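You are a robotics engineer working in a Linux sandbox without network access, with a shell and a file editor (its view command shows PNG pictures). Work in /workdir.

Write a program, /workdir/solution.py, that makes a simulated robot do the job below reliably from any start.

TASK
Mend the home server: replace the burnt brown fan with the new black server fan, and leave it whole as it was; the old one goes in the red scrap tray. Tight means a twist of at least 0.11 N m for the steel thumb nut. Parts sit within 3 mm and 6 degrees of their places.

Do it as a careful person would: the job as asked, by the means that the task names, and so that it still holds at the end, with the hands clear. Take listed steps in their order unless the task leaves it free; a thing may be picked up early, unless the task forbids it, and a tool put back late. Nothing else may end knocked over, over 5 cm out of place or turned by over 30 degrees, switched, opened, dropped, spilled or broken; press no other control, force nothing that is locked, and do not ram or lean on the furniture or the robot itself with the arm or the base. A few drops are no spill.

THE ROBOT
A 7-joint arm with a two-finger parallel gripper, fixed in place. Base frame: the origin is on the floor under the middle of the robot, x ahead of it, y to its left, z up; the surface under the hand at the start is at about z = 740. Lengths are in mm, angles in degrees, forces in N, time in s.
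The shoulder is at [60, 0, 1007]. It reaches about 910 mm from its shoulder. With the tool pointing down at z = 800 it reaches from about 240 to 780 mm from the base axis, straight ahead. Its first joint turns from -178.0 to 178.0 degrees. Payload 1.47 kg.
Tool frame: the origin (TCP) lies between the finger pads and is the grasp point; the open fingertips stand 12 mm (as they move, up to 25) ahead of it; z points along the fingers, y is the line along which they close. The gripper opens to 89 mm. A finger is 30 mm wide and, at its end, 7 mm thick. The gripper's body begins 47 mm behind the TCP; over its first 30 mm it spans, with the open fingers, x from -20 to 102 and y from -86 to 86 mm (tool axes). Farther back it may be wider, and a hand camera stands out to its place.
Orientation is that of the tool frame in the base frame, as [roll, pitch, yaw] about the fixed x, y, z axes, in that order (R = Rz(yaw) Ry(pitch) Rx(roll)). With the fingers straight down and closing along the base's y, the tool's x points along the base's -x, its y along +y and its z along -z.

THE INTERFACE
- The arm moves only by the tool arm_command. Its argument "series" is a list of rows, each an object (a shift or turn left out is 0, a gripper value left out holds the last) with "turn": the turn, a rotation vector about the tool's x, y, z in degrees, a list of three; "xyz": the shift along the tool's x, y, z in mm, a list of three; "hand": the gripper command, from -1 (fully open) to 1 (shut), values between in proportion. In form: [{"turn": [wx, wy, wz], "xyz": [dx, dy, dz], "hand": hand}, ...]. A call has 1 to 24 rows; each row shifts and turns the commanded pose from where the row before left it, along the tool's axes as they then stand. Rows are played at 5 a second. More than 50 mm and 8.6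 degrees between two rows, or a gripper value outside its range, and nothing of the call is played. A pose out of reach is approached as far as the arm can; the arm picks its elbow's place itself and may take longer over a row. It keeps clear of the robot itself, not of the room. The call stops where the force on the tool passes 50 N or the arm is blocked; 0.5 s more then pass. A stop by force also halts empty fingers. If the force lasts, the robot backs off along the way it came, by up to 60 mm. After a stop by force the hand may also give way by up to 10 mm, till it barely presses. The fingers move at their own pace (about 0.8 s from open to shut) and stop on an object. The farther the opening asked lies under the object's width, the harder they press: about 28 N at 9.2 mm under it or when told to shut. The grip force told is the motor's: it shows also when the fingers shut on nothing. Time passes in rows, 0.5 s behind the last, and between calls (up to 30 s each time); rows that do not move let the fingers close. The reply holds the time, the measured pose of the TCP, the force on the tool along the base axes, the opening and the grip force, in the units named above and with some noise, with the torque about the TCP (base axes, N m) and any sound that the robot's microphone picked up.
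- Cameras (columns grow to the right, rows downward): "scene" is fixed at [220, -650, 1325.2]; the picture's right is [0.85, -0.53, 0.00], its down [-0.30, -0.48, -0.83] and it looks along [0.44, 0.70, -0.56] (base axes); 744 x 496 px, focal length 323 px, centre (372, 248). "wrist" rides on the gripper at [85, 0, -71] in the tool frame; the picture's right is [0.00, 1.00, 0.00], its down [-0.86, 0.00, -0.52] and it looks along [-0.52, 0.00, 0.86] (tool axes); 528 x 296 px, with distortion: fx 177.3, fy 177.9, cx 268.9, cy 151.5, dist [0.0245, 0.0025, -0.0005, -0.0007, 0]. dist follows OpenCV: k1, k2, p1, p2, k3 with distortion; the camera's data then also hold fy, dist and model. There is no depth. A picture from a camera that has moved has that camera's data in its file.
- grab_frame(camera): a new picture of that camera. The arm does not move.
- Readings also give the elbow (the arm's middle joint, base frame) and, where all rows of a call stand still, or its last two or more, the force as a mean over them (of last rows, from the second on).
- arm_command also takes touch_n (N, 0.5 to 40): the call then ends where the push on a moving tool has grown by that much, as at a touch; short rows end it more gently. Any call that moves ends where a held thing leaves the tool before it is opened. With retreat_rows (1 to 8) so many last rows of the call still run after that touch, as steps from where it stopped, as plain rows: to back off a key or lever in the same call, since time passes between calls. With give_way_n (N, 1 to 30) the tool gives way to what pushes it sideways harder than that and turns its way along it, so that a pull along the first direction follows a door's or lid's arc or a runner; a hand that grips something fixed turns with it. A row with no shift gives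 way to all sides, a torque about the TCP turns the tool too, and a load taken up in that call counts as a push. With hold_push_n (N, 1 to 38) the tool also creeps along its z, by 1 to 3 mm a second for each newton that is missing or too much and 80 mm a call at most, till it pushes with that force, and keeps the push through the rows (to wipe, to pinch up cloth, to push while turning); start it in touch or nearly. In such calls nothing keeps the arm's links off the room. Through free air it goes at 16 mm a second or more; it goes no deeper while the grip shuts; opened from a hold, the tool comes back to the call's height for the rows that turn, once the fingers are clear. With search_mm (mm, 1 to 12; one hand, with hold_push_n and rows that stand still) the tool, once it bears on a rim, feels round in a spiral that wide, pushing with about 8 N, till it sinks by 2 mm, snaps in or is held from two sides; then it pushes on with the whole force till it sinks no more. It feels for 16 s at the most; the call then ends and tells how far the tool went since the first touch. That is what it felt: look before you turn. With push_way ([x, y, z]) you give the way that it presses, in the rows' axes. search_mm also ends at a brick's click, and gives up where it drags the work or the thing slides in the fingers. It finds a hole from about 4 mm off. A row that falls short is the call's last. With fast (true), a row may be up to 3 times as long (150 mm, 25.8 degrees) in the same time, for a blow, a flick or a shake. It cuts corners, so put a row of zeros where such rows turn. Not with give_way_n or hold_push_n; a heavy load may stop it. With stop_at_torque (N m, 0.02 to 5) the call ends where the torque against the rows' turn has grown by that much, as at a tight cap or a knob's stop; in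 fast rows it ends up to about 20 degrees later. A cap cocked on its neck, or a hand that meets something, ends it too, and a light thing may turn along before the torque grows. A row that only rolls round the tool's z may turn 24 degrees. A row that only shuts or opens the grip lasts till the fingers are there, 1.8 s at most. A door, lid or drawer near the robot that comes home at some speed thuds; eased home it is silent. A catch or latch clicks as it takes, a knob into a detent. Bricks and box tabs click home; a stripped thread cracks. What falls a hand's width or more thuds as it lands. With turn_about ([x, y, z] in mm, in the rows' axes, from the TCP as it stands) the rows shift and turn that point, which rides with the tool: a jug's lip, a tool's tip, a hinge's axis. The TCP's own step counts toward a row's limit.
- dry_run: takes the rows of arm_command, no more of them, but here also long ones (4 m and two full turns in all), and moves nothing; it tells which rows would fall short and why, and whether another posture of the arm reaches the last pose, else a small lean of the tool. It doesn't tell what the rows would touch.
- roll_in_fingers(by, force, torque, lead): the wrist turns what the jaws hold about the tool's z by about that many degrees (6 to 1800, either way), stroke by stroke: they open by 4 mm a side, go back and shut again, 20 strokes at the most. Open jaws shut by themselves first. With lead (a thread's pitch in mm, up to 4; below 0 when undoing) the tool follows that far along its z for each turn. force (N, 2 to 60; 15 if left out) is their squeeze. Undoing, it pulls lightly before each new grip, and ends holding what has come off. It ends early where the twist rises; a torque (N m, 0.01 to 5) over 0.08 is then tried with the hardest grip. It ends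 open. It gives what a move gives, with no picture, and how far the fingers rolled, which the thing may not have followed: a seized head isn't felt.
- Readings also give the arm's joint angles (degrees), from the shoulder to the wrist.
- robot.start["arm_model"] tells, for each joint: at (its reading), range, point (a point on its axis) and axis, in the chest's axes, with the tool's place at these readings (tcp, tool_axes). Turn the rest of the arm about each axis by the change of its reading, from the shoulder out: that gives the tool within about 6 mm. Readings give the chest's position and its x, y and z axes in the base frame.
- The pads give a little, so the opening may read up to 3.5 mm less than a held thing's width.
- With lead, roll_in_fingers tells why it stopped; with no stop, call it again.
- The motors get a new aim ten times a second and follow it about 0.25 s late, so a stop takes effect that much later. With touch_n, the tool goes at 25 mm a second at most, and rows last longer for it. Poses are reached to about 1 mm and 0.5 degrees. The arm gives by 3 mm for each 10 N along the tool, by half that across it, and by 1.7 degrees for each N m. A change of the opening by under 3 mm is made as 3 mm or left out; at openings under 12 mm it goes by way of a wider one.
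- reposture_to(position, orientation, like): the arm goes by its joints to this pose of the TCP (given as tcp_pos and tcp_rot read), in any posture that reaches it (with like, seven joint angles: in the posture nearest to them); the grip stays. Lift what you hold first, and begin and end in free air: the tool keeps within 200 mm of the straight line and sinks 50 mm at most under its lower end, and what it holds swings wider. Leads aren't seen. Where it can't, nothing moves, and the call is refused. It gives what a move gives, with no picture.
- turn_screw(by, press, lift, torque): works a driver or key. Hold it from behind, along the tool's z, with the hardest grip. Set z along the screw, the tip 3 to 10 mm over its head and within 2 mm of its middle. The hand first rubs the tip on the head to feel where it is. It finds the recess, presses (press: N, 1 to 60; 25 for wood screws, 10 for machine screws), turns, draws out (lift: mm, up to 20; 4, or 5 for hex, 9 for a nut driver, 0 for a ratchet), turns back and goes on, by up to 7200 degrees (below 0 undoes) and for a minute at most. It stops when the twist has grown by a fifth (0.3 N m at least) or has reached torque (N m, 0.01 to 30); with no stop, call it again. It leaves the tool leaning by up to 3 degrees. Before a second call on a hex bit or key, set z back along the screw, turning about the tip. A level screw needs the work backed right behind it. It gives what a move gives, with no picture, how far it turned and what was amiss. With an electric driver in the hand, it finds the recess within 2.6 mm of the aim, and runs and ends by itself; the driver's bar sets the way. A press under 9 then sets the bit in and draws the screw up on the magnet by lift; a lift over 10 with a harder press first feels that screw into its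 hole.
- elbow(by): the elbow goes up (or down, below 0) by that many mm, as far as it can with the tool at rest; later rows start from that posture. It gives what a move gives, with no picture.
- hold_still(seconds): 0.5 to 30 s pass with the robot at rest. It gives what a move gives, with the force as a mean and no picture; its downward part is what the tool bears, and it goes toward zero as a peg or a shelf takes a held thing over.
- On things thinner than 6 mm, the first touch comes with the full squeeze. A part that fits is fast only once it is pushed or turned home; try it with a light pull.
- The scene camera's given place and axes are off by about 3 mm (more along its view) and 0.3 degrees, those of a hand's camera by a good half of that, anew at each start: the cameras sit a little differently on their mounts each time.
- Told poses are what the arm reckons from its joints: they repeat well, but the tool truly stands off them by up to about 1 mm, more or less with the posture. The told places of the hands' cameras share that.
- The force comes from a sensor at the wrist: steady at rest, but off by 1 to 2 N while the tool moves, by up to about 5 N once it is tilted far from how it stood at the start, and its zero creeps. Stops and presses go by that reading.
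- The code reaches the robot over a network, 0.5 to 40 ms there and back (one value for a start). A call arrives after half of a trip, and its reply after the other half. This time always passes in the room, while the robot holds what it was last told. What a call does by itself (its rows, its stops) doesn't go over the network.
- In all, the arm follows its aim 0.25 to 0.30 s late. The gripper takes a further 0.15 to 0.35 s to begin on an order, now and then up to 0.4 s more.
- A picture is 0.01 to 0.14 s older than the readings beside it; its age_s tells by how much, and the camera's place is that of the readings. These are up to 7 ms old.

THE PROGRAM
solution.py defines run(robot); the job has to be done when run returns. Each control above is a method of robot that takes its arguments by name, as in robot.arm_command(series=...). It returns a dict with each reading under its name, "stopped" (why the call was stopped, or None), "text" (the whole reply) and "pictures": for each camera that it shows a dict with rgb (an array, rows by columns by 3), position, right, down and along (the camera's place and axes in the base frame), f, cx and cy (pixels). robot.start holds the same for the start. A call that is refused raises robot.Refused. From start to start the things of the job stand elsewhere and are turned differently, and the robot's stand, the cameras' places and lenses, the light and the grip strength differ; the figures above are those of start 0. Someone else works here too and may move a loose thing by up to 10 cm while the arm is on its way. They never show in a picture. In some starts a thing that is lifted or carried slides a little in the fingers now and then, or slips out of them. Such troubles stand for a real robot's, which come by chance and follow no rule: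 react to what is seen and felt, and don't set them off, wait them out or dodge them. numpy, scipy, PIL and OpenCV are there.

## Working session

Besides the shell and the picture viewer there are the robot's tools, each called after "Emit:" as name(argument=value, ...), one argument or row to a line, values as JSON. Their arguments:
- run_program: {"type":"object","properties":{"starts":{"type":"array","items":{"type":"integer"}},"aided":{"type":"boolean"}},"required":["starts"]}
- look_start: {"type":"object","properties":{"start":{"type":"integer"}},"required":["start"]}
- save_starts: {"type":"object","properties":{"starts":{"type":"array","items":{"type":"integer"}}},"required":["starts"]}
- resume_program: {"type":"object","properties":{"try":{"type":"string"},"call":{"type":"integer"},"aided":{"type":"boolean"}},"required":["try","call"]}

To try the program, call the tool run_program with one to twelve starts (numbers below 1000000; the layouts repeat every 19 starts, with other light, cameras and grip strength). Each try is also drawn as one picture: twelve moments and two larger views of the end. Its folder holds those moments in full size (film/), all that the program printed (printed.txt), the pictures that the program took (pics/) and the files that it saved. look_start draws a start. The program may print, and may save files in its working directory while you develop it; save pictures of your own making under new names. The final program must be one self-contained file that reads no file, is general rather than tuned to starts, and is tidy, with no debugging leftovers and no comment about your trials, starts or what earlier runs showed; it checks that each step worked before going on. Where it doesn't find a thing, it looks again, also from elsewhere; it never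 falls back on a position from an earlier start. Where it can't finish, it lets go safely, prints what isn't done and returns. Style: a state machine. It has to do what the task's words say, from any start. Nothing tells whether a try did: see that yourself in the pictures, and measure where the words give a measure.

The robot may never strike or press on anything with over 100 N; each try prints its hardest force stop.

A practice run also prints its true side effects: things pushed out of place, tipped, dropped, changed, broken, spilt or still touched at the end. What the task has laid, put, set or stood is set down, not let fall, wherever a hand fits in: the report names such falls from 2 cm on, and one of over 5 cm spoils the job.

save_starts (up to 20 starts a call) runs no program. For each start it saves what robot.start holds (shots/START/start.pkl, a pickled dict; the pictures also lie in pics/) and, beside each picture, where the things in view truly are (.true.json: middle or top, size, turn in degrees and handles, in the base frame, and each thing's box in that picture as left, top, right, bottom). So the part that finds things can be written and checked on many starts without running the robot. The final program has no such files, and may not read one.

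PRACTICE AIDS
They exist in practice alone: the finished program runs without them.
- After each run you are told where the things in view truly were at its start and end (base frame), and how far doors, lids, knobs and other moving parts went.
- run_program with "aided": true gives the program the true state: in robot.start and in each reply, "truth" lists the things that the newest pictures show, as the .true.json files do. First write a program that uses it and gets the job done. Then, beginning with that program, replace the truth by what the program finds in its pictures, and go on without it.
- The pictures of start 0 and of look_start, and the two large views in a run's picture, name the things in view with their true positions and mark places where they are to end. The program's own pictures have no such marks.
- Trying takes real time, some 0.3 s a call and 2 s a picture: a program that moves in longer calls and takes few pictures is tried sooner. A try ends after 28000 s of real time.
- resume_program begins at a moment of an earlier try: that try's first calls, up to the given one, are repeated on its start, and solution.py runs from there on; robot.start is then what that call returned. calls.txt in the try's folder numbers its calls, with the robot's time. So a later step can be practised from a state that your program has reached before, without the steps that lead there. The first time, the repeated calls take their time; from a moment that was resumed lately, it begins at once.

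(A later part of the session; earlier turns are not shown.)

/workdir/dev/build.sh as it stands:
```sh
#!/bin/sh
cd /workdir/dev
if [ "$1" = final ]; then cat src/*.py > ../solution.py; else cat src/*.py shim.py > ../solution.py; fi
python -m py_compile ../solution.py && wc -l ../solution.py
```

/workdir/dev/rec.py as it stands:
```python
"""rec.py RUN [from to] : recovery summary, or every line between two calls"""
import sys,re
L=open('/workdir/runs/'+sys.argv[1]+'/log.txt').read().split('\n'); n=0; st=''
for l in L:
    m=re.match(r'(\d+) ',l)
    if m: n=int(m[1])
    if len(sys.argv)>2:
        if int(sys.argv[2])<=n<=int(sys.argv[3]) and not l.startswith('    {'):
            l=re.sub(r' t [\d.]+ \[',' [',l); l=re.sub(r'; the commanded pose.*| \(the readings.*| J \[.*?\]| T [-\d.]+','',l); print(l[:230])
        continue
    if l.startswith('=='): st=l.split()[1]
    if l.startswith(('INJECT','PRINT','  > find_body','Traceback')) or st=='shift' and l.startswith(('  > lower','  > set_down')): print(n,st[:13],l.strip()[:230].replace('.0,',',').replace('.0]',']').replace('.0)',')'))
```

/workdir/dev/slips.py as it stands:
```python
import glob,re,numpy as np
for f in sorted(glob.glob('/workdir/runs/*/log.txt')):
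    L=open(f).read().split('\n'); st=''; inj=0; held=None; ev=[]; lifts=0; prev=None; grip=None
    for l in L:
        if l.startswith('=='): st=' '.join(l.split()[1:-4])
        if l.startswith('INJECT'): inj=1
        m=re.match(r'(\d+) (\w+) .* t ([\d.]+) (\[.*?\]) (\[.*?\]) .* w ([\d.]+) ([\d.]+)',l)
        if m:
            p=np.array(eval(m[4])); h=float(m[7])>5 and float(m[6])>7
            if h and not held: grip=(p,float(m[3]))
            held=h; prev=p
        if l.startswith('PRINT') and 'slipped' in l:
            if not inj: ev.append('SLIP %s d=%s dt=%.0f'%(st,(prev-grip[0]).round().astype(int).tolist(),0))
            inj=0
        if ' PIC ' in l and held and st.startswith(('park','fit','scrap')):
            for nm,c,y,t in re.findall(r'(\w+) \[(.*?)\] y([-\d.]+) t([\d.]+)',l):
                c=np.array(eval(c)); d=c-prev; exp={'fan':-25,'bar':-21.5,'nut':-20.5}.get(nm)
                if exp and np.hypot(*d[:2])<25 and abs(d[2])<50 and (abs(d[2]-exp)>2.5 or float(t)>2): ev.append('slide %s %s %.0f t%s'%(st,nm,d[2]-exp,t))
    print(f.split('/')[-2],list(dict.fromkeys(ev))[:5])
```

Emit:
run_program(
  starts=[51,61,62,63,64,65,66,67,68,69,71,72],
  aided=true,
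)

```text
start 51: the program ran to its end; ended at 681 s after 396 calls; force stops 0; side effects: none; picture: runs/015_start51/film.png
truly, at the start (base frame, mm): open home server middle [574.0, 154.0, 770.0], turned -41.0 degrees; black server fan middle [521.0, 172.0, 765.0], turned -41.0 degrees; black server fan middle [682.0, -8.0, 760.0], turned 85.0 degrees; black server fan middle [600.0, 104.0, 765.0], turned -41.0 degrees; blue fan bar middle [560.0, 138.0, 793.0], turned -41.0 degrees; steel thumb nut middle [493.0, 197.0, 794.0], turned -41.0 degrees; steel thumb nut middle [628.0, 79.0, 794.0], turned -41.0 degrees; burnt brown fan middle [560.0, 138.0, 765.0], turned -41.0 degrees; red scrap tray top [403.0, 417.0, 744.0], turned -52.0 degrees; red scrap tray middle [403.0, 417.0, 754.0], turned -52.0 degrees; server leaflet middle [757.0, 312.0, 883.0], turned -49.0 degrees
truly, at the end (base frame, mm): open home server middle [573.0, 154.0, 770.0], turned -41.0 degrees; black server fan middle [520.0, 173.0, 765.0], turned -41.0 degrees; black server fan middle [560.0, 138.0, 765.0], turned -42.0 degrees; black server fan middle [599.0, 104.0, 765.0], turned -41.0 degrees; blue fan bar middle [559.0, 138.0, 793.0], turned -41.0 degrees; steel thumb nut middle [492.0, 198.0, 794.0], turned -51.0 degrees; steel thumb nut middle [627.0, 79.0, 794.0], turned -3.0 degrees; burnt brown fan middle [403.0, 417.0, 764.0], turned -52.0 degrees; red scrap tray top [403.0, 417.0, 744.0], turned -52.0 degrees; server leaflet middle [757.0, 312.0, 883.0], turned -49.0 degrees
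[396] Done: the new fan is in, the bar is clamped, and the burnt fan is in the tray.
calls 396 t 681.3

start 61: the program ran to its end; ended at 662 s after 398 calls; force stops 0; side effects: none; picture: runs/015_start61/film.png
truly, at the start (base frame, mm): open home server middle [519.0, 370.0, 770.0], turned -23.0 degrees; black server fan middle [463.0, 371.0, 765.0], turned -23.0 degrees; black server fan middle [641.0, 195.0, 760.0], turned 157.0 degrees; black server fan middle [559.0, 331.0, 765.0], turned -23.0 degrees; blue fan bar middle [511.0, 351.0, 793.0], turned -23.0 degrees; steel thumb nut middle [428.0, 386.0, 794.0], turned -23.0 degrees; steel thumb nut middle [594.0, 316.0, 794.0], turned -23.0 degrees; burnt brown fan middle [511.0, 351.0, 765.0], turned -23.0 degrees; red scrap tray top [356.0, 555.0, 744.0], turned -44.0 degrees; red scrap tray middle [356.0, 555.0, 754.0], turned -44.0 degrees; server leaflet middle [641.0, 602.0, 883.0], turned -45.0 degrees
truly, at the end (base frame, mm): open home server middle [518.0, 370.0, 770.0], turned -23.0 degrees; black server fan middle [462.0, 370.0, 765.0], turned -23.0 degrees; black server fan middle [510.0, 351.0, 765.0], turned -23.0 degrees; black server fan middle [558.0, 331.0, 765.0], turned -22.0 degrees; blue fan bar middle [510.0, 350.0, 793.0], turned -23.0 degrees; steel thumb nut middle [427.0, 385.0, 794.0], turned -54.0 degrees; steel thumb nut middle [593.0, 316.0, 794.0], turned 21.0 degrees; burnt brown fan middle [354.0, 556.0, 764.0], turned -45.0 degrees; red scrap tray top [356.0, 555.0, 744.0], turned -44.0 degrees; server leaflet middle [641.0, 602.0, 883.0], turned -45.0 degrees; red scrap tray middle [356.0, 555.0, 754.0], turned -44.0 degrees
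[398] Done: the new fan is in, the bar is clamped, and the burnt fan is in the tray.
calls 398 t 662.2

start 62: the program ran to its end; ended at 739 s after 414 calls; force stops 0; side effects: none; picture: runs/015_start62/film.png
truly, at the start (base frame, mm): open home server middle [371.0, 491.0, 770.0], turned -56.0 degrees; black server fan middle [325.0, 523.0, 765.0], turned -56.0 degrees; black server fan middle [692.0, 397.0, 760.0], turned 25.0 degrees; black server fan middle [383.0, 437.0, 765.0], turned -56.0 degrees; blue fan bar middle [354.0, 480.0, 793.0], turned -56.0 degrees; steel thumb nut middle [304.0, 555.0, 794.0], turned -56.0 degrees; steel thumb nut middle [404.0, 405.0, 794.0], turned -56.0 degrees; burnt brown fan middle [354.0, 480.0, 765.0], turned -56.0 degrees; red scrap tray top [145.0, 670.0, 744.0], turned -36.0 degrees; red scrap tray middle [145.0, 670.0, 754.0], turned -36.0 degrees
truly, at the end (base frame, mm): open home server middle [371.0, 491.0, 770.0], turned -56.0 degrees; black server fan middle [324.0, 522.0, 765.0], turned -56.0 degrees; black server fan middle [354.0, 479.0, 765.0], turned -56.0 degrees; black server fan middle [382.0, 436.0, 765.0], turned -56.0 degrees; blue fan bar middle [354.0, 479.0, 793.0], turned -57.0 degrees; steel thumb nut middle [303.0, 554.0, 794.0], turned -99.0 degrees; steel thumb nut middle [404.0, 405.0, 794.0], turned -72.0 degrees; burnt brown fan middle [144.0, 671.0, 764.0], turned -36.0 degrees; red scrap tray top [145.0, 670.0, 744.0], turned -36.0 degrees; server leaflet middle [520.0, 690.0, 883.0], turned -37.0 degrees; red scrap tray middle [145.0, 670.0, 754.0], turned -36.0 degrees
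[414] Done: the new fan is in, the bar is clamped, and the burnt fan is in the tray.
calls 414 t 739.0

start 63: the program ran to its end; ended at 1384 s after 845 calls; force stops 0; side effects: fw nut1 on the floor; picture: runs/015_start63/film.png
truly, at the start (base frame, mm): open home server middle [378.0, 603.0, 770.0], turned -44.0 degrees; black server fan middle [326.0, 624.0, 765.0], turned -44.0 degrees; black server fan middle [544.0, 491.0, 760.0], turned 13.0 degrees; black server fan middle [401.0, 552.0, 765.0], turned -44.0 degrees; blue fan bar middle [363.0, 588.0, 793.0], turned -44.0 degrees; steel thumb nut middle [299.0, 651.0, 794.0], turned -44.0 degrees; steel thumb nut middle [428.0, 525.0, 794.0], turned -44.0 degrees; burnt brown fan middle [363.0, 588.0, 765.0], turned -44.0 degrees; red scrap tray top [192.0, 744.0, 744.0], turned -35.0 degrees
truly, at the end (base frame, mm): open home server middle [378.0, 603.0, 770.0], turned -44.0 degrees; black server fan middle [326.0, 624.0, 765.0], turned -44.0 degrees; black server fan middle [544.0, 491.0, 760.0], turned 13.0 degrees; black server fan middle [400.0, 552.0, 765.0], turned -44.0 degrees; blue fan bar middle [363.0, 587.0, 793.0], turned -44.0 degrees; steel thumb nut middle [150.0, 636.0, 746.0], turned -11.0 degrees; burnt brown fan middle [363.0, 588.0, 765.0], turned -44.0 degrees; red scrap tray top [192.0, 744.0, 744.0], turned -35.0 degrees; server leaflet middle [526.0, 776.0, 883.0], turned -33.0 degrees; red scrap tray middle [192.0, 744.0, 754.0], turned -35.0 degrees
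[161] park: the right nut slipped
[218] search_map: the right nut is not to be seen within reach
[275] search_map: the right nut is not to be seen within reach
[332] search_map: the right nut is not to be seen within reach
[389] search_map: the right nut is not to be seen within reach
[446] search_map: the right nut is not to be seen within reach
[503] search_map: the right nut is not to be seen within reach
[560] search_map: the right nut is not to be seen within reach
[617] search_map: the right nut is not to be seen within reach
[674] search_map: the right nut is not to be seen within reach
[731] search_map: the right nut is not to be seen within reach
[788] search_map: the right nut is not to be seen within reach
[845] search_map: the right nut is not to be seen within reach
[845] Not done: the left nut is not in the server; the right nut is not in the server; the burnt fan is not in the tray; the new fan is not in the server
calls 845 t 1384.2

start 64: the program ran to its end; ended at 669 s after 399 calls; force stops 0; side effects: none; picture: runs/015_start64/film.png
truly, at the start (base frame, mm): open home server middle [479.0, 410.0, 770.0], turned -31.0 degrees; black server fan middle [424.0, 419.0, 765.0], turned -31.0 degrees; black server fan middle [601.0, 215.0, 760.0], turned -12.0 degrees; black server fan middle [513.0, 365.0, 765.0], turned -31.0 degrees; blue fan bar middle [469.0, 392.0, 793.0], turned -31.0 degrees; steel thumb nut middle [392.0, 438.0, 794.0], turned -31.0 degrees; steel thumb nut middle [546.0, 346.0, 794.0], turned -31.0 degrees; burnt brown fan middle [469.0, 392.0, 765.0], turned -31.0 degrees; red scrap tray top [263.0, 581.0, 744.0], turned -37.0 degrees
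truly, at the end (base frame, mm): open home server middle [479.0, 409.0, 770.0], turned -31.0 degrees; black server fan middle [424.0, 418.0, 765.0], turned -31.0 degrees; black server fan middle [469.0, 392.0, 765.0], turned -31.0 degrees; black server fan middle [513.0, 365.0, 765.0], turned -31.0 degrees; blue fan bar middle [468.0, 392.0, 793.0], turned -31.0 degrees; steel thumb nut middle [391.0, 438.0, 794.0], turned -67.0 degrees; steel thumb nut middle [546.0, 345.0, 794.0], turned -2.0 degrees; burnt brown fan middle [260.0, 585.0, 764.0], turned -37.0 degrees; red scrap tray top [263.0, 581.0, 744.0], turned -37.0 degrees; server leaflet middle [676.0, 550.0, 883.0], turned -36.0 degrees; red scrap tray middle [263.0, 581.0, 754.0], turned -37.0 degrees
[194] scrap_fan: the burnt fan touched down early
[399] Done: the new fan is in, the bar is clamped, and the burnt fan is in the tray.
calls 399 t 668.7

start 65: the program ran to its end; ended at 699 s after 417 calls; force stops 0; side effects: none; picture: runs/015_start65/film.png
truly, at the start (base frame, mm): open home server middle [586.0, 267.0, 770.0], turned -54.0 degrees; black server fan middle [539.0, 296.0, 765.0], turned -54.0 degrees; black server fan middle [821.0, 120.0, 760.0], turned -96.0 degrees; black server fan middle [601.0, 213.0, 765.0], turned -54.0 degrees; blue fan bar middle [570.0, 255.0, 793.0], turned -54.0 degrees; steel thumb nut middle [517.0, 327.0, 794.0], turned -54.0 degrees; steel thumb nut middle [623.0, 182.0, 794.0], turned -54.0 degrees; burnt brown fan middle [570.0, 255.0, 765.0], turned -54.0 degrees; red scrap tray top [436.0, 493.0, 744.0], turned -52.0 degrees; red scrap tray middle [436.0, 493.0, 754.0], turned -52.0 degrees; server leaflet middle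 [745.0, 428.0, 883.0], turned -51.0 degrees
truly, at the end (base frame, mm): open home server middle [586.0, 266.0, 770.0], turned -54.0 degrees; black server fan middle [538.0, 296.0, 765.0], turned -54.0 degrees; black server fan middle [570.0, 254.0, 765.0], turned -54.0 degrees; black server fan middle [600.0, 212.0, 765.0], turned -54.0 degrees; blue fan bar middle [569.0, 255.0, 793.0], turned -54.0 degrees; steel thumb nut middle [516.0, 327.0, 794.0], turned 105.0 degrees; steel thumb nut middle [623.0, 182.0, 794.0], turned -30.0 degrees; burnt brown fan middle [435.0, 493.0, 764.0], turned -52.0 degrees; red scrap tray top [436.0, 493.0, 744.0], turned -52.0 degrees; server leaflet middle [745.0, 428.0, 883.0], turned -51.0 degrees; red scrap tray middle [436.0, 493.0, 754.0], turned -52.0 degrees
[417] Done: the new fan is in, the bar is clamped, and the burnt fan is in the tray.
calls 417 t 698.8

start 66: the program ran to its end; ended at 674 s after 400 calls; force stops 0; side effects: none; picture: runs/015_start66/film.png
truly, at the start (base frame, mm): open home server middle [498.0, 390.0, 770.0], turned -41.0 degrees; black server fan middle [445.0, 408.0, 765.0], turned -41.0 degrees; black server fan middle [623.0, 179.0, 760.0], turned 41.0 degrees; black server fan middle [524.0, 340.0, 765.0], turned -41.0 degrees; blue fan bar middle [484.0, 374.0, 793.0], turned -41.0 degrees; steel thumb nut middle [416.0, 433.0, 794.0], turned -41.0 degrees; steel thumb nut middle [552.0, 315.0, 794.0], turned -41.0 degrees; burnt brown fan middle [484.0, 374.0, 765.0], turned -41.0 degrees; red scrap tray top [307.0, 601.0, 744.0], turned -47.0 degrees; server leaflet middle [648.0, 564.0, 883.0], turned -48.0 degrees; red scrap tray middle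 [307.0, 601.0, 754.0], turned -47.0 degrees
truly, at the end (base frame, mm): open home server middle [497.0, 389.0, 770.0], turned -41.0 degrees; black server fan middle [444.0, 407.0, 765.0], turned -41.0 degrees; black server fan middle [484.0, 373.0, 765.0], turned -41.0 degrees; black server fan middle [523.0, 339.0, 765.0], turned -41.0 degrees; blue fan bar middle [483.0, 373.0, 793.0], turned -41.0 degrees; steel thumb nut middle [415.0, 432.0, 794.0], turned -85.0 degrees; steel thumb nut middle [552.0, 315.0, 794.0], turned -20.0 degrees; burnt brown fan middle [307.0, 602.0, 764.0], turned -46.0 degrees; red scrap tray top [307.0, 601.0, 744.0], turned -47.0 degrees; server leaflet middle [648.0, 564.0, 883.0], turned -48.0 degrees; red scrap tray middle [307.0, 601.0, 754.0], turned -47.0 degrees
[400] Done: the new fan is in, the bar is clamped, and the burnt fan is in the tray.
calls 400 t 674.3

start 67: the program ran to its end; ended at 719 s after 416 calls; force stops 0; side effects: none; picture: runs/015_start67/film.png
truly, at the start (base frame, mm): open home server middle [451.0, 376.0, 770.0], turned -50.0 degrees; black server fan middle [401.0, 403.0, 765.0], turned -50.0 degrees; black server fan middle [716.0, 298.0, 760.0], turned 108.0 degrees; black server fan middle [469.0, 323.0, 765.0], turned -50.0 degrees; blue fan bar middle [435.0, 363.0, 793.0], turned -50.0 degrees; steel thumb nut middle [377.0, 432.0, 794.0], turned -50.0 degrees; steel thumb nut middle [493.0, 294.0, 794.0], turned -50.0 degrees; burnt brown fan middle [435.0, 363.0, 765.0], turned -50.0 degrees; red scrap tray top [187.0, 570.0, 744.0], turned -35.0 degrees
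truly, at the end (base frame, mm): open home server middle [450.0, 376.0, 770.0], turned -50.0 degrees; black server fan middle [401.0, 402.0, 765.0], turned -50.0 degrees; black server fan middle [434.0, 363.0, 765.0], turned -50.0 degrees; black server fan middle [468.0, 323.0, 765.0], turned -50.0 degrees; blue fan bar middle [434.0, 362.0, 793.0], turned -50.0 degrees; steel thumb nut middle [376.0, 431.0, 794.0], turned -91.0 degrees; steel thumb nut middle [492.0, 294.0, 794.0], turned -31.0 degrees; burnt brown fan middle [186.0, 570.0, 764.0], turned -35.0 degrees; red scrap tray top [187.0, 570.0, 744.0], turned -35.0 degrees; server leaflet middle [555.0, 591.0, 883.0], turned -35.0 degrees
[416] Done: the new fan is in, the bar is clamped, and the burnt fan is in the tray.
calls 416 t 718.6

start 68: the program ran to its end; ended at 721 s after 411 calls; force stops 0; side effects: none; picture: runs/015_start68/film.png
truly, at the start (base frame, mm): open home server middle [388.0, 459.0, 770.0], turned -50.0 degrees; black server fan middle [339.0, 486.0, 765.0], turned -50.0 degrees; black server fan middle [696.0, 314.0, 760.0], turned -70.0 degrees; black server fan middle [405.0, 406.0, 765.0], turned -50.0 degrees; blue fan bar middle [372.0, 446.0, 793.0], turned -50.0 degrees; steel thumb nut middle [315.0, 515.0, 794.0], turned -50.0 degrees; steel thumb nut middle [429.0, 377.0, 794.0], turned -50.0 degrees; burnt brown fan middle [372.0, 446.0, 765.0], turned -50.0 degrees; red scrap tray top [174.0, 603.0, 744.0], turned -32.0 degrees
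truly, at the end (base frame, mm): open home server middle [388.0, 459.0, 770.0], turned -50.0 degrees; black server fan middle [339.0, 486.0, 765.0], turned -50.0 degrees; black server fan middle [372.0, 446.0, 765.0], turned -50.0 degrees; black server fan middle [405.0, 406.0, 765.0], turned -50.0 degrees; blue fan bar middle [371.0, 446.0, 793.0], turned -50.0 degrees; steel thumb nut middle [314.0, 515.0, 794.0], turned -119.0 degrees; steel thumb nut middle [429.0, 376.0, 794.0], turned -60.0 degrees; burnt brown fan middle [173.0, 603.0, 764.0], turned -32.0 degrees; red scrap tray top [174.0, 603.0, 744.0], turned -32.0 degrees; server leaflet middle [556.0, 639.0, 883.0], turned -31.0 degrees; red scrap tray middle [174.0, 603.0, 754.0], turned -32.0 degrees
[411] Done: the new fan is in, the bar is clamped, and the burnt fan is in the tray.
calls 411 t 720.9

start 69: the program ran to its end; ended at 666 s after 397 calls; force stops 0; side effects: none; picture: runs/015_start69/film.png
truly, at the start (base frame, mm): open home server middle [431.0, 410.0, 770.0], turned -23.0 degrees; black server fan middle [375.0, 411.0, 765.0], turned -23.0 degrees; black server fan middle [652.0, 356.0, 760.0], turned -36.0 degrees; black server fan middle [472.0, 371.0, 765.0], turned -23.0 degrees; blue fan bar middle [423.0, 391.0, 793.0], turned -23.0 degrees; steel thumb nut middle [340.0, 426.0, 794.0], turned -23.0 degrees; steel thumb nut middle [507.0, 357.0, 794.0], turned -23.0 degrees; burnt brown fan middle [423.0, 391.0, 765.0], turned -23.0 degrees; red scrap tray top [264.0, 584.0, 744.0], turned -38.0 degrees; red scrap tray middle [264.0, 584.0, 754.0], turned -38.0 degrees
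truly, at the end (base frame, mm): open home server middle [430.0, 409.0, 770.0], turned -23.0 degrees; black server fan middle [375.0, 410.0, 765.0], turned -23.0 degrees; black server fan middle [422.0, 390.0, 765.0], turned -23.0 degrees; black server fan middle [471.0, 370.0, 765.0], turned -23.0 degrees; blue fan bar middle [422.0, 390.0, 793.0], turned -23.0 degrees; steel thumb nut middle [340.0, 425.0, 794.0], turned -60.0 degrees; steel thumb nut middle [506.0, 356.0, 794.0], turned -1.0 degrees; burnt brown fan middle [264.0, 584.0, 764.0], turned -39.0 degrees; red scrap tray top [264.0, 584.0, 744.0], turned -38.0 degrees; server leaflet middle [635.0, 572.0, 883.0], turned -39.0 degrees; red scrap tray middle [264.0, 584.0, 754.0], turned -38.0 degrees
[397] Done: the new fan is in, the bar is clamped, and the burnt fan is in the tray.
calls 397 t 665.9

start 71: the program ran to its end; ended at 660 s after 395 calls; force stops 0; side effects: none; picture: runs/015_start71/film.png
truly, at the start (base frame, mm): open home server middle [454.0, 355.0, 770.0], turned -55.0 degrees; black server fan middle [408.0, 386.0, 765.0], turned -55.0 degrees; black server fan middle [596.0, 161.0, 760.0], turned 87.0 degrees; black server fan middle [468.0, 301.0, 765.0], turned -55.0 degrees; blue fan bar middle [438.0, 343.0, 793.0], turned -55.0 degrees; steel thumb nut middle [386.0, 417.0, 794.0], turned -55.0 degrees; steel thumb nut middle [490.0, 270.0, 794.0], turned -55.0 degrees; burnt brown fan middle [438.0, 343.0, 765.0], turned -55.0 degrees; red scrap tray top [242.0, 576.0, 744.0], turned -41.0 degrees; red scrap tray middle [242.0, 576.0, 754.0], turned -41.0 degrees; server leaflet middle [511.0, 625.0, 883.0], turned -43.0 degrees
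truly, at the end (base frame, mm): open home server middle [454.0, 355.0, 770.0], turned -55.0 degrees; black server fan middle [407.0, 386.0, 765.0], turned -55.0 degrees; black server fan middle [438.0, 343.0, 765.0], turned -55.0 degrees; black server fan middle [467.0, 301.0, 765.0], turned -55.0 degrees; blue fan bar middle [437.0, 343.0, 793.0], turned -55.0 degrees; steel thumb nut middle [386.0, 417.0, 794.0], turned -114.0 degrees; steel thumb nut middle [490.0, 270.0, 794.0], turned -65.0 degrees; burnt brown fan middle [242.0, 576.0, 764.0], turned -41.0 degrees; red scrap tray top [242.0, 576.0, 744.0], turned -41.0 degrees; server leaflet middle [511.0, 625.0, 883.0], turned -43.0 degrees
[395] Done: the new fan is in, the bar is clamped, and the burnt fan is in the tray.
calls 395 t 659.8

start 72: the program ran to its end; ended at 721 s after 413 calls; force stops 0; side effects: none; picture: runs/015_start72/film.png
truly, at the start (base frame, mm): open home server middle [616.0, 340.0, 770.0], turned -61.0 degrees; black server fan middle [573.0, 376.0, 765.0], turned -61.0 degrees; black server fan middle [798.0, 228.0, 760.0], turned 36.0 degrees; black server fan middle [623.0, 285.0, 765.0], turned -61.0 degrees; blue fan bar middle [598.0, 330.0, 793.0], turned -61.0 degrees; steel thumb nut middle [555.0, 409.0, 794.0], turned -61.0 degrees; steel thumb nut middle [641.0, 251.0, 794.0], turned -61.0 degrees; burnt brown fan middle [598.0, 330.0, 765.0], turned -61.0 degrees; red scrap tray top [416.0, 548.0, 744.0], turned -45.0 degrees; red scrap tray middle [416.0, 548.0, 754.0], turned -45.0 degrees
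truly, at the end (base frame, mm): open home server middle [615.0, 339.0, 770.0], turned -61.0 degrees; black server fan middle [572.0, 375.0, 765.0], turned -61.0 degrees; black server fan middle [598.0, 330.0, 765.0], turned -61.0 degrees; black server fan middle [622.0, 284.0, 765.0], turned -61.0 degrees; blue fan bar middle [597.0, 329.0, 793.0], turned -62.0 degrees; steel thumb nut middle [554.0, 409.0, 794.0], turned -104.0 degrees; steel thumb nut middle [640.0, 251.0, 794.0], turned -39.0 degrees; burnt brown fan middle [415.0, 548.0, 764.0], turned -45.0 degrees; red scrap tray top [416.0, 548.0, 744.0], turned -45.0 degrees; server leaflet middle [759.0, 525.0, 883.0], turned -45.0 degrees; red scrap tray middle [416.0, 548.0, 754.0], turned -45.0 degrees
[175] park: the bar slipped
[413] Done: the new fan is in, the bar is clamped, and the burnt fan is in the tray.
calls 413 t 721.1
```

```bash
cd /workdir; python dev/rec.py 015_start63 152 175 | cut -c1-220; python dev/rec.py 015_start72 168 195 | cut -c1-200; python dev/slips.py | grep '^015' | cut -c1-300
```

```text
152 arm_ 1  [427.7, 525.3, 819.5] [179.9, 0.0, 155.0] F [-0.4, -0.1, 0.3] w 29.5 0.1 e [-0.2, 0.1, 0.6] 
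153 arm_ 9  [427.6, 525.5, 819.2] [180.0, 0.3, -45.4] F [-0.5, 0.1, 0.1] w 29.5 0.1 e [-0.3, 0.3, 0.3] 
154 arm_ 1  [428.1, 524.6, 818.9] [-180.0, 0.0, -45.1] F [-0.2, -0.5, 0.4] w 19.2 27.2 e [0.2, -0.6, -0.0] 
155 arm_ 9  [427.6, 525.4, 819.2] [179.8, -0.2, 155.1] F [-2.3, -0.1, 0.1] w 18.8 27.6 e [-0.3, 0.2, -0.1] 
156 hold 0 {'seconds': 0.5} [427.6, 525.5, 819.2] [179.8, -0.2, 154.9] F [-2.8, -0.6, 0.5] w 18.8 27.7 e [-0.3, 0.3, -0.1] 
157 arm_ 2  [427.5, 525.1, 820.2] [179.7, -0.3, 154.9] F [-2.0, 1.4, -0.1] w 18.8 27.6 e [-0.4, -0.1, -0.6] 
158 hold 0 {'seconds': 0.5} [427.5, 525.1, 820.2] [179.7, -0.3, 154.9] F [-2.1, 1.6, -0.2] w 18.8 27.8 e [-0.4, -0.1, -0.6] 
159 arm_ 9 {'touch_n': 4} [428.4, 525.2, 834.0] [179.6, -0.2, 154.9] F [0.0, 0.1, 0.3] w 18.8 27.8 e [0.5, 0.0, 0.7] 
  > comes_free = True
160 arm_ 3  [428.1, 525.0, 859.5] [179.7, -0.2, 154.9] F [-0.1, 0.2, 0.4] w 18.8 28.1 e [0.2, -0.2, -0.4] 
== park right nut call 160 t 267.9
161 arm_ 6  [483.5, 437.2, 858.9] [-179.9, -0.1, 155.0] F [-0.3, 0.2, 0.2] w 0.0 22.7 e [0.5, -0.8, -1.0] stopped in row 6: the held thing left the tool
  ! clear_parking Dropped 
PRINT park: the right nut slipped
== recover right nut call 161 t 269.7
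== search_nearby right nut call 161 t 269.7
162 arm_ 4  [420.3, 414.7, 859.7] [179.8, 0.0, 135.6] F [-0.2, 0.0, 0.1] w 88.8 0.1 e [0.1, -0.3, -0.2] heard: thud, thud
163 PIC black server fan [400, 552, 765] y-44.0 t0 ; blue fan bar [363, 587, 793] y-44.0 t0 ; steel thumb nut [816, -88, 13] y-103.0 t95
164 arm_ 5  [503.8, 501.2, 859.8] [179.9, 0.0, 135.7] F [-0.3, -0.1, -0.1] w 88.8 0.0 e [0.1, 0.0, -0.1] 
165 PIC black server fan [326, 624, 765] y-44.0 t0 ; black server fan [544, 491, 760] y13.0 t0 ; steel thumb nut [150, 636, 746] y-11.0 t0 ; steel thumb nut [781, -94, 9] y-77.0 t90
166 arm_ 23  [546.8, 459.1, 860.0] [-179.9, 0.0, -44.0] F [0.0, -0.1, 0.3] w 88.8 0.1 e [-0.0, -0.3, 0.1] 
167 PIC 
168 arm_ 5  [462.6, 373.1, 860.3] [-179.8, 0.0, -43.9] F [-0.3, -0.3, 0.5] w 88.8 0.1 e [-0.7, -0.2, 0.4] 
169 PIC 
  > find_body = None None true [([150.0, 636.0, 746.0], -11.0, 0), ([816.0, -88.0, 13.0], -103.0, 95), ([781.0, -94.0, 9.0], -77.0, 90)]
== search_server right nut call 169 t 279.4
170 arm_ 23  [427.9, 525.0, 860.1] [-179.8, 0.1, 135.9] F [0.0, -0.3, 0.5] w 88.8 0.1 e [-0.1, -0.2, 0.2] 
171 arm_ 1  [428.1, 525.2, 860.1] [-179.8, 0.1, 135.9] F [-0.1, -0.2, 0.4] w 88.8 0.0 e [0.1, -0.0, 0.2] 
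172 PIC 
  > like = (F(363.4,587.7,-44.10),0.98)
  > find_nut = None
173 arm_ 5  [314.1, 580.8, 890.2] [-179.8, 0.1, 135.9] F [-0.2, -0.1, 0.4] w 88.8 0.0 e [-0.6, 0.2, 0.3] 
174 PIC 
175 arm_ 4  [378.1, 626.2, 890.2] [-179.8, 0.1, 135.8] F [-0.3, 0.1, 0.6] w 88.8 0.0 e [0.2, -0.3, 0.3] 
168 PIC steel thumb nut [431, 342, 746] y-19.0 t0 ; steel thumb nut [682, 163, 746] y-13.0 t0
  > like = (F(597.2,330.5,-61.40),0.83)
  > lower_round P(597.2,330.5,814.6,f118.6,l0,t0) 30
169 arm_ 2  [597.4, 330.8, 836.8] [179.9, 0.2, 118.5] F [-0.5, 0.3, 0.0] w 30.0 0.0 e [0.2, 0.3, 0.2] 
170 arm_ 6 {'touch_n': 6} [597.8, 330.8, 814.8] [179.9, 0.1, 118.5] F [-0.4, 0.1, -0.3] w 30.0 0.1 e [0.6, 0.3, 0.2] 
171 arm_ 1  [597.7, 330.8, 814.7] [179.9, 0.1, 118.5] F [-0.3, 0.2, -0.2] w 12.0 27.9 e [0.5, 0.3, 0.1] 
172 PIC 
  > offset_in_hand = -0.83
173 arm_ 7 {'touch_n': 10} [597.0, 330.5, 834.2] [179.9, 0.1, 118.5] F [-0.4, 0.3, -0.3] w 12.0 27.4 e [-0.2, 0.0, -0.4] 
174 arm_ 3  [597.9, 330.4, 859.7] [179.9, 0.1, 118.5] F [-0.6, 0.1, -0.3] w 12.0 28.2 e [0.7, -0.1, 0.1] 
== park bar call 174 t 288.4
175 arm_ 13  [330.3, 468.1, 859.6] [179.9, 0.2, 118.5] F [-0.2, 0.3, 0.0] w 0.0 22.4 e [-0.3, -0.0, 0.0] heard: thud / stopped in row 13: the held thing left the tool
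  ! clear_parking Dropped 
PRINT park: the bar slipped
== recover bar call 175 t 291.6
== search_nearby bar call 175 t 291.6
176 arm_ 5  [273.5, 430.8, 859.3] [179.8, 0.2, 149.9] F [-0.3, 0.6, -0.3] w 88.8 0.0 e [-0.8, -0.4, -0.3] 
177 PIC blue fan bar [330, 469, 748] y-62.0 t0
178 arm_ 5  [334.6, 535.0, 859.1] [-179.9, 0.2, 149.9] F [-0.2, 0.4, 0.1] w 88.8 0.1 e [0.2, -0.1, -0.5] 
179 PIC grey kit tray [29, 832, 755] y-45.0 t0
180 arm_ 23  [386.8, 504.9, 859.5] [179.9, 0.2, -30.0] F [-0.6, 0.4, 0.2] w 88.8 0.2 e [0.5, -0.1, -0.1] 
181 PIC 
182 arm_ 5  [326.7, 400.9, 859.3] [180.0, 0.2, -29.9] F [-0.5, 0.2, 0.0] w 88.8 0.2 e [0.4, -0.3, -0.3] 
183 PIC 
  > find_body = B(329.1,470.1,748.1 tilt0 x[-0.47, 0.88, 0.0] z[0.0, 0.0, 1.0]) [0.6359801516253921] true [([330.0, 469.0, 748.0], -62.0, 0)]
  > find_bar = F(328.7,469.1,-61.82)
  > spot = F(328.7,469.1,-61.82)
== pull_fan burnt fan call 183 t 301.4
184 arm_ 20  [597.6, 330.9, 859.3] [-179.9, 0.0, 118.8] F [-0.8, 0.1, -0.1] w 59.9 0.1 e [0.4, 0.5, -0.3] 
185 arm_ 1  [597.4, 331.0, 859.7] [-179.9, 0.0, 118.8] F [-0.8, 0.2, -0.1] w 59.9 0.0 e [0.2, 0.6, 0.1] 
186 PIC 
  > like = (F(597.5,330.0,-61.51),0.83)
  > find_fan = F(573.4,376.1,-61.51)
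  > find_fan = F(622.9,285.0,-61.51)
  > lower_round P(597.5,330.0,789.6,f118.5,l0,t0) 44
187 arm_ 3  [597.7, 330.2, 811.6] [-179.9, 0.0, 118.8] F [-0.6, 0.2, 0.1] w 44.0 0.0 e [0.2, 0.2, -0.0] 
188 arm_ 6 {'touch_n': 6} [597.8, 330.0, 789.6] [-179.9, 0.0, 118.8] F [-0.6, 0.1, 0.3] w 44.0 0.0 e [0.3, 0.0, -0.0] 
189 arm_ 1  [597.4, 329.8, 789.5] [-179.9, 0.0, 118.4] F [-0.7, 0.3, 0.1] w 28.0 28.5 e [-0.1, -0.2, -0.1] 
190 PIC 
  > find_fan = F(598.4,330.3,298.50)
  > offset_in_hand = -0.06
191 arm_ 7 {'touch_n': 10} [597.3, 329.7, 809.8] [-179.9, 0.0, 118.4] F [-0.4, 0.3, -0.3] w 28.0 27.7 e [-0.2, -0.3, 0.2] 
192 arm_ 5  [597.9, 330.0, 859.4] [-179.9, 0.0, 118.4] F [-0.4, 0.1, -0.3] w 28.0 27.7 e [0.4, -0.0, -0.2] 
== scrap_fan burnt fan call 192 t 320.6
  > tray_pose = P(415.1,549.6,788.6,f135.2,l0,t0)
193 arm_ 13  [414.8, 549.8, 858.9] [-179.9, -0.2, 135.0] F [-0.3, 0.0, -0.4] w 28.0 28.2 e [-0.2, 0.1, -0.7] 
194 PIC burnt brown fan [415, 550, 835] y-45.0 t0
  > find_tray = F(415.1,547.7,-44.84)
  > tray_pose = P(415.1,547.7,788.6,f135.2,l0,t0)
  > set_down P(415.1,547.7,788.6,f135.2,l0,t0)
195 arm_ 3  [415.0, 546.9, 818.3] [-180.0, -0.2, 135.0] F [-0.6, 0.4, -0.3] w 28.0 27.8 e [-0.2, -0.8, -0.3] 
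015_start51 ['slide fit_bar bar bar -5 t0']
015_start61 []
015_start62 ['slide fit_bar bar bar -3 t0']
015_start63 ['SLIP park right nut d=[55, -87, 40] dt=0']
015_start64 ['slide scrap_fan burnt fan fan -15 t16', 'slide scrap_fan burnt fan fan -16 t16']
015_start65 []
015_start66 []
015_start67 ['slide fit_bar bar bar -6 t1']
015_start68 []
015_start69 []
015_start71 []
015_start72 ['SLIP park bar d=[-267, 137, 45] dt=0']
```

View /workdir/runs/015_start63/film.png

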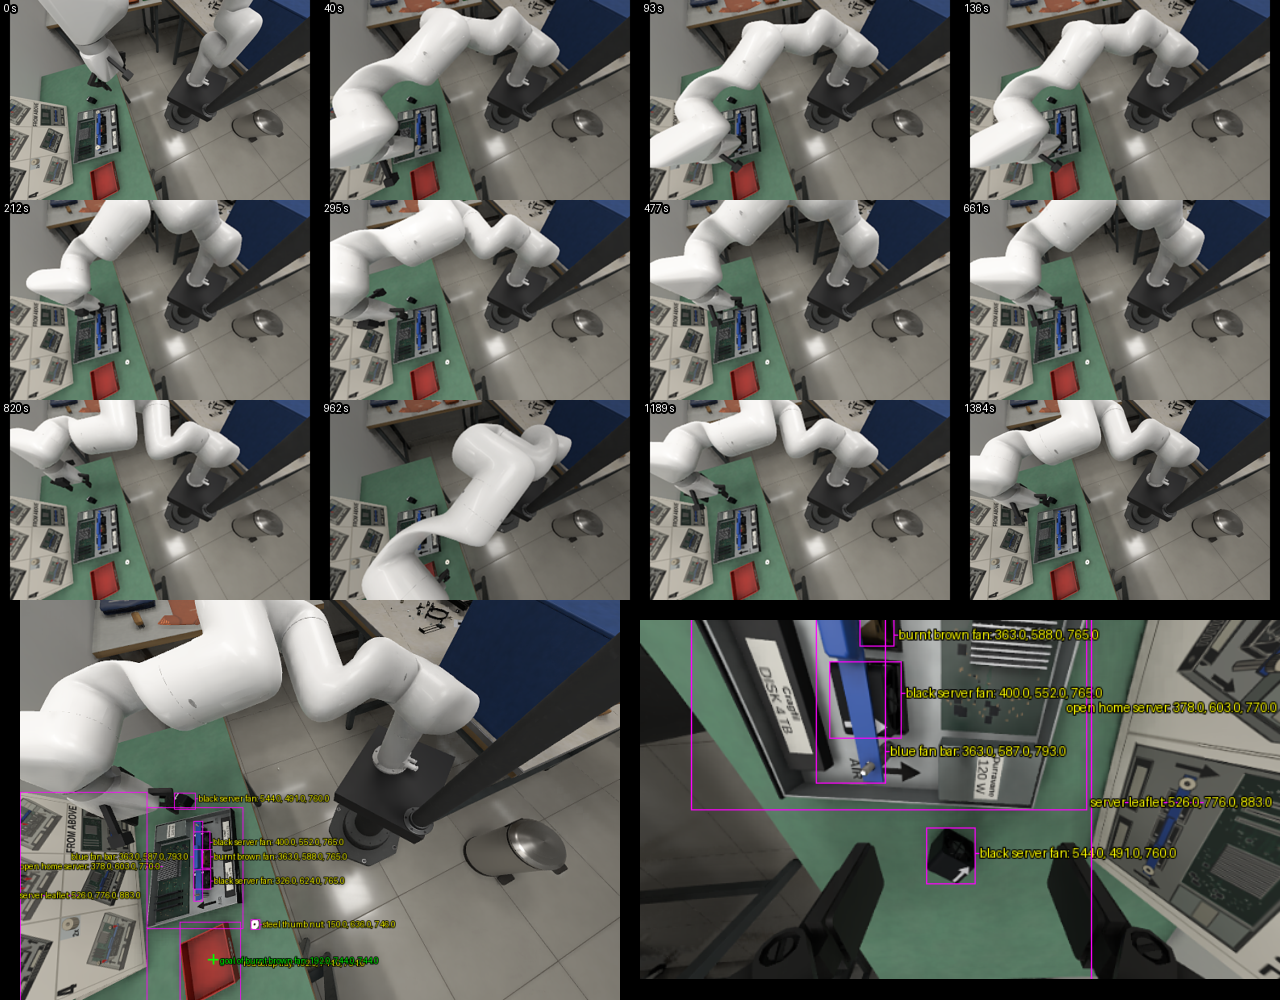

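```bash
cd /workdir; sed -i "s/^_DROP = .*/_DROP = {'*': 0.45, 'bar': 0.3, 'burnt fan': 0.3}; _SEED = 0/" dev/shim.py; sh dev/build.sh
```

```text
2087 ../solution.py
```

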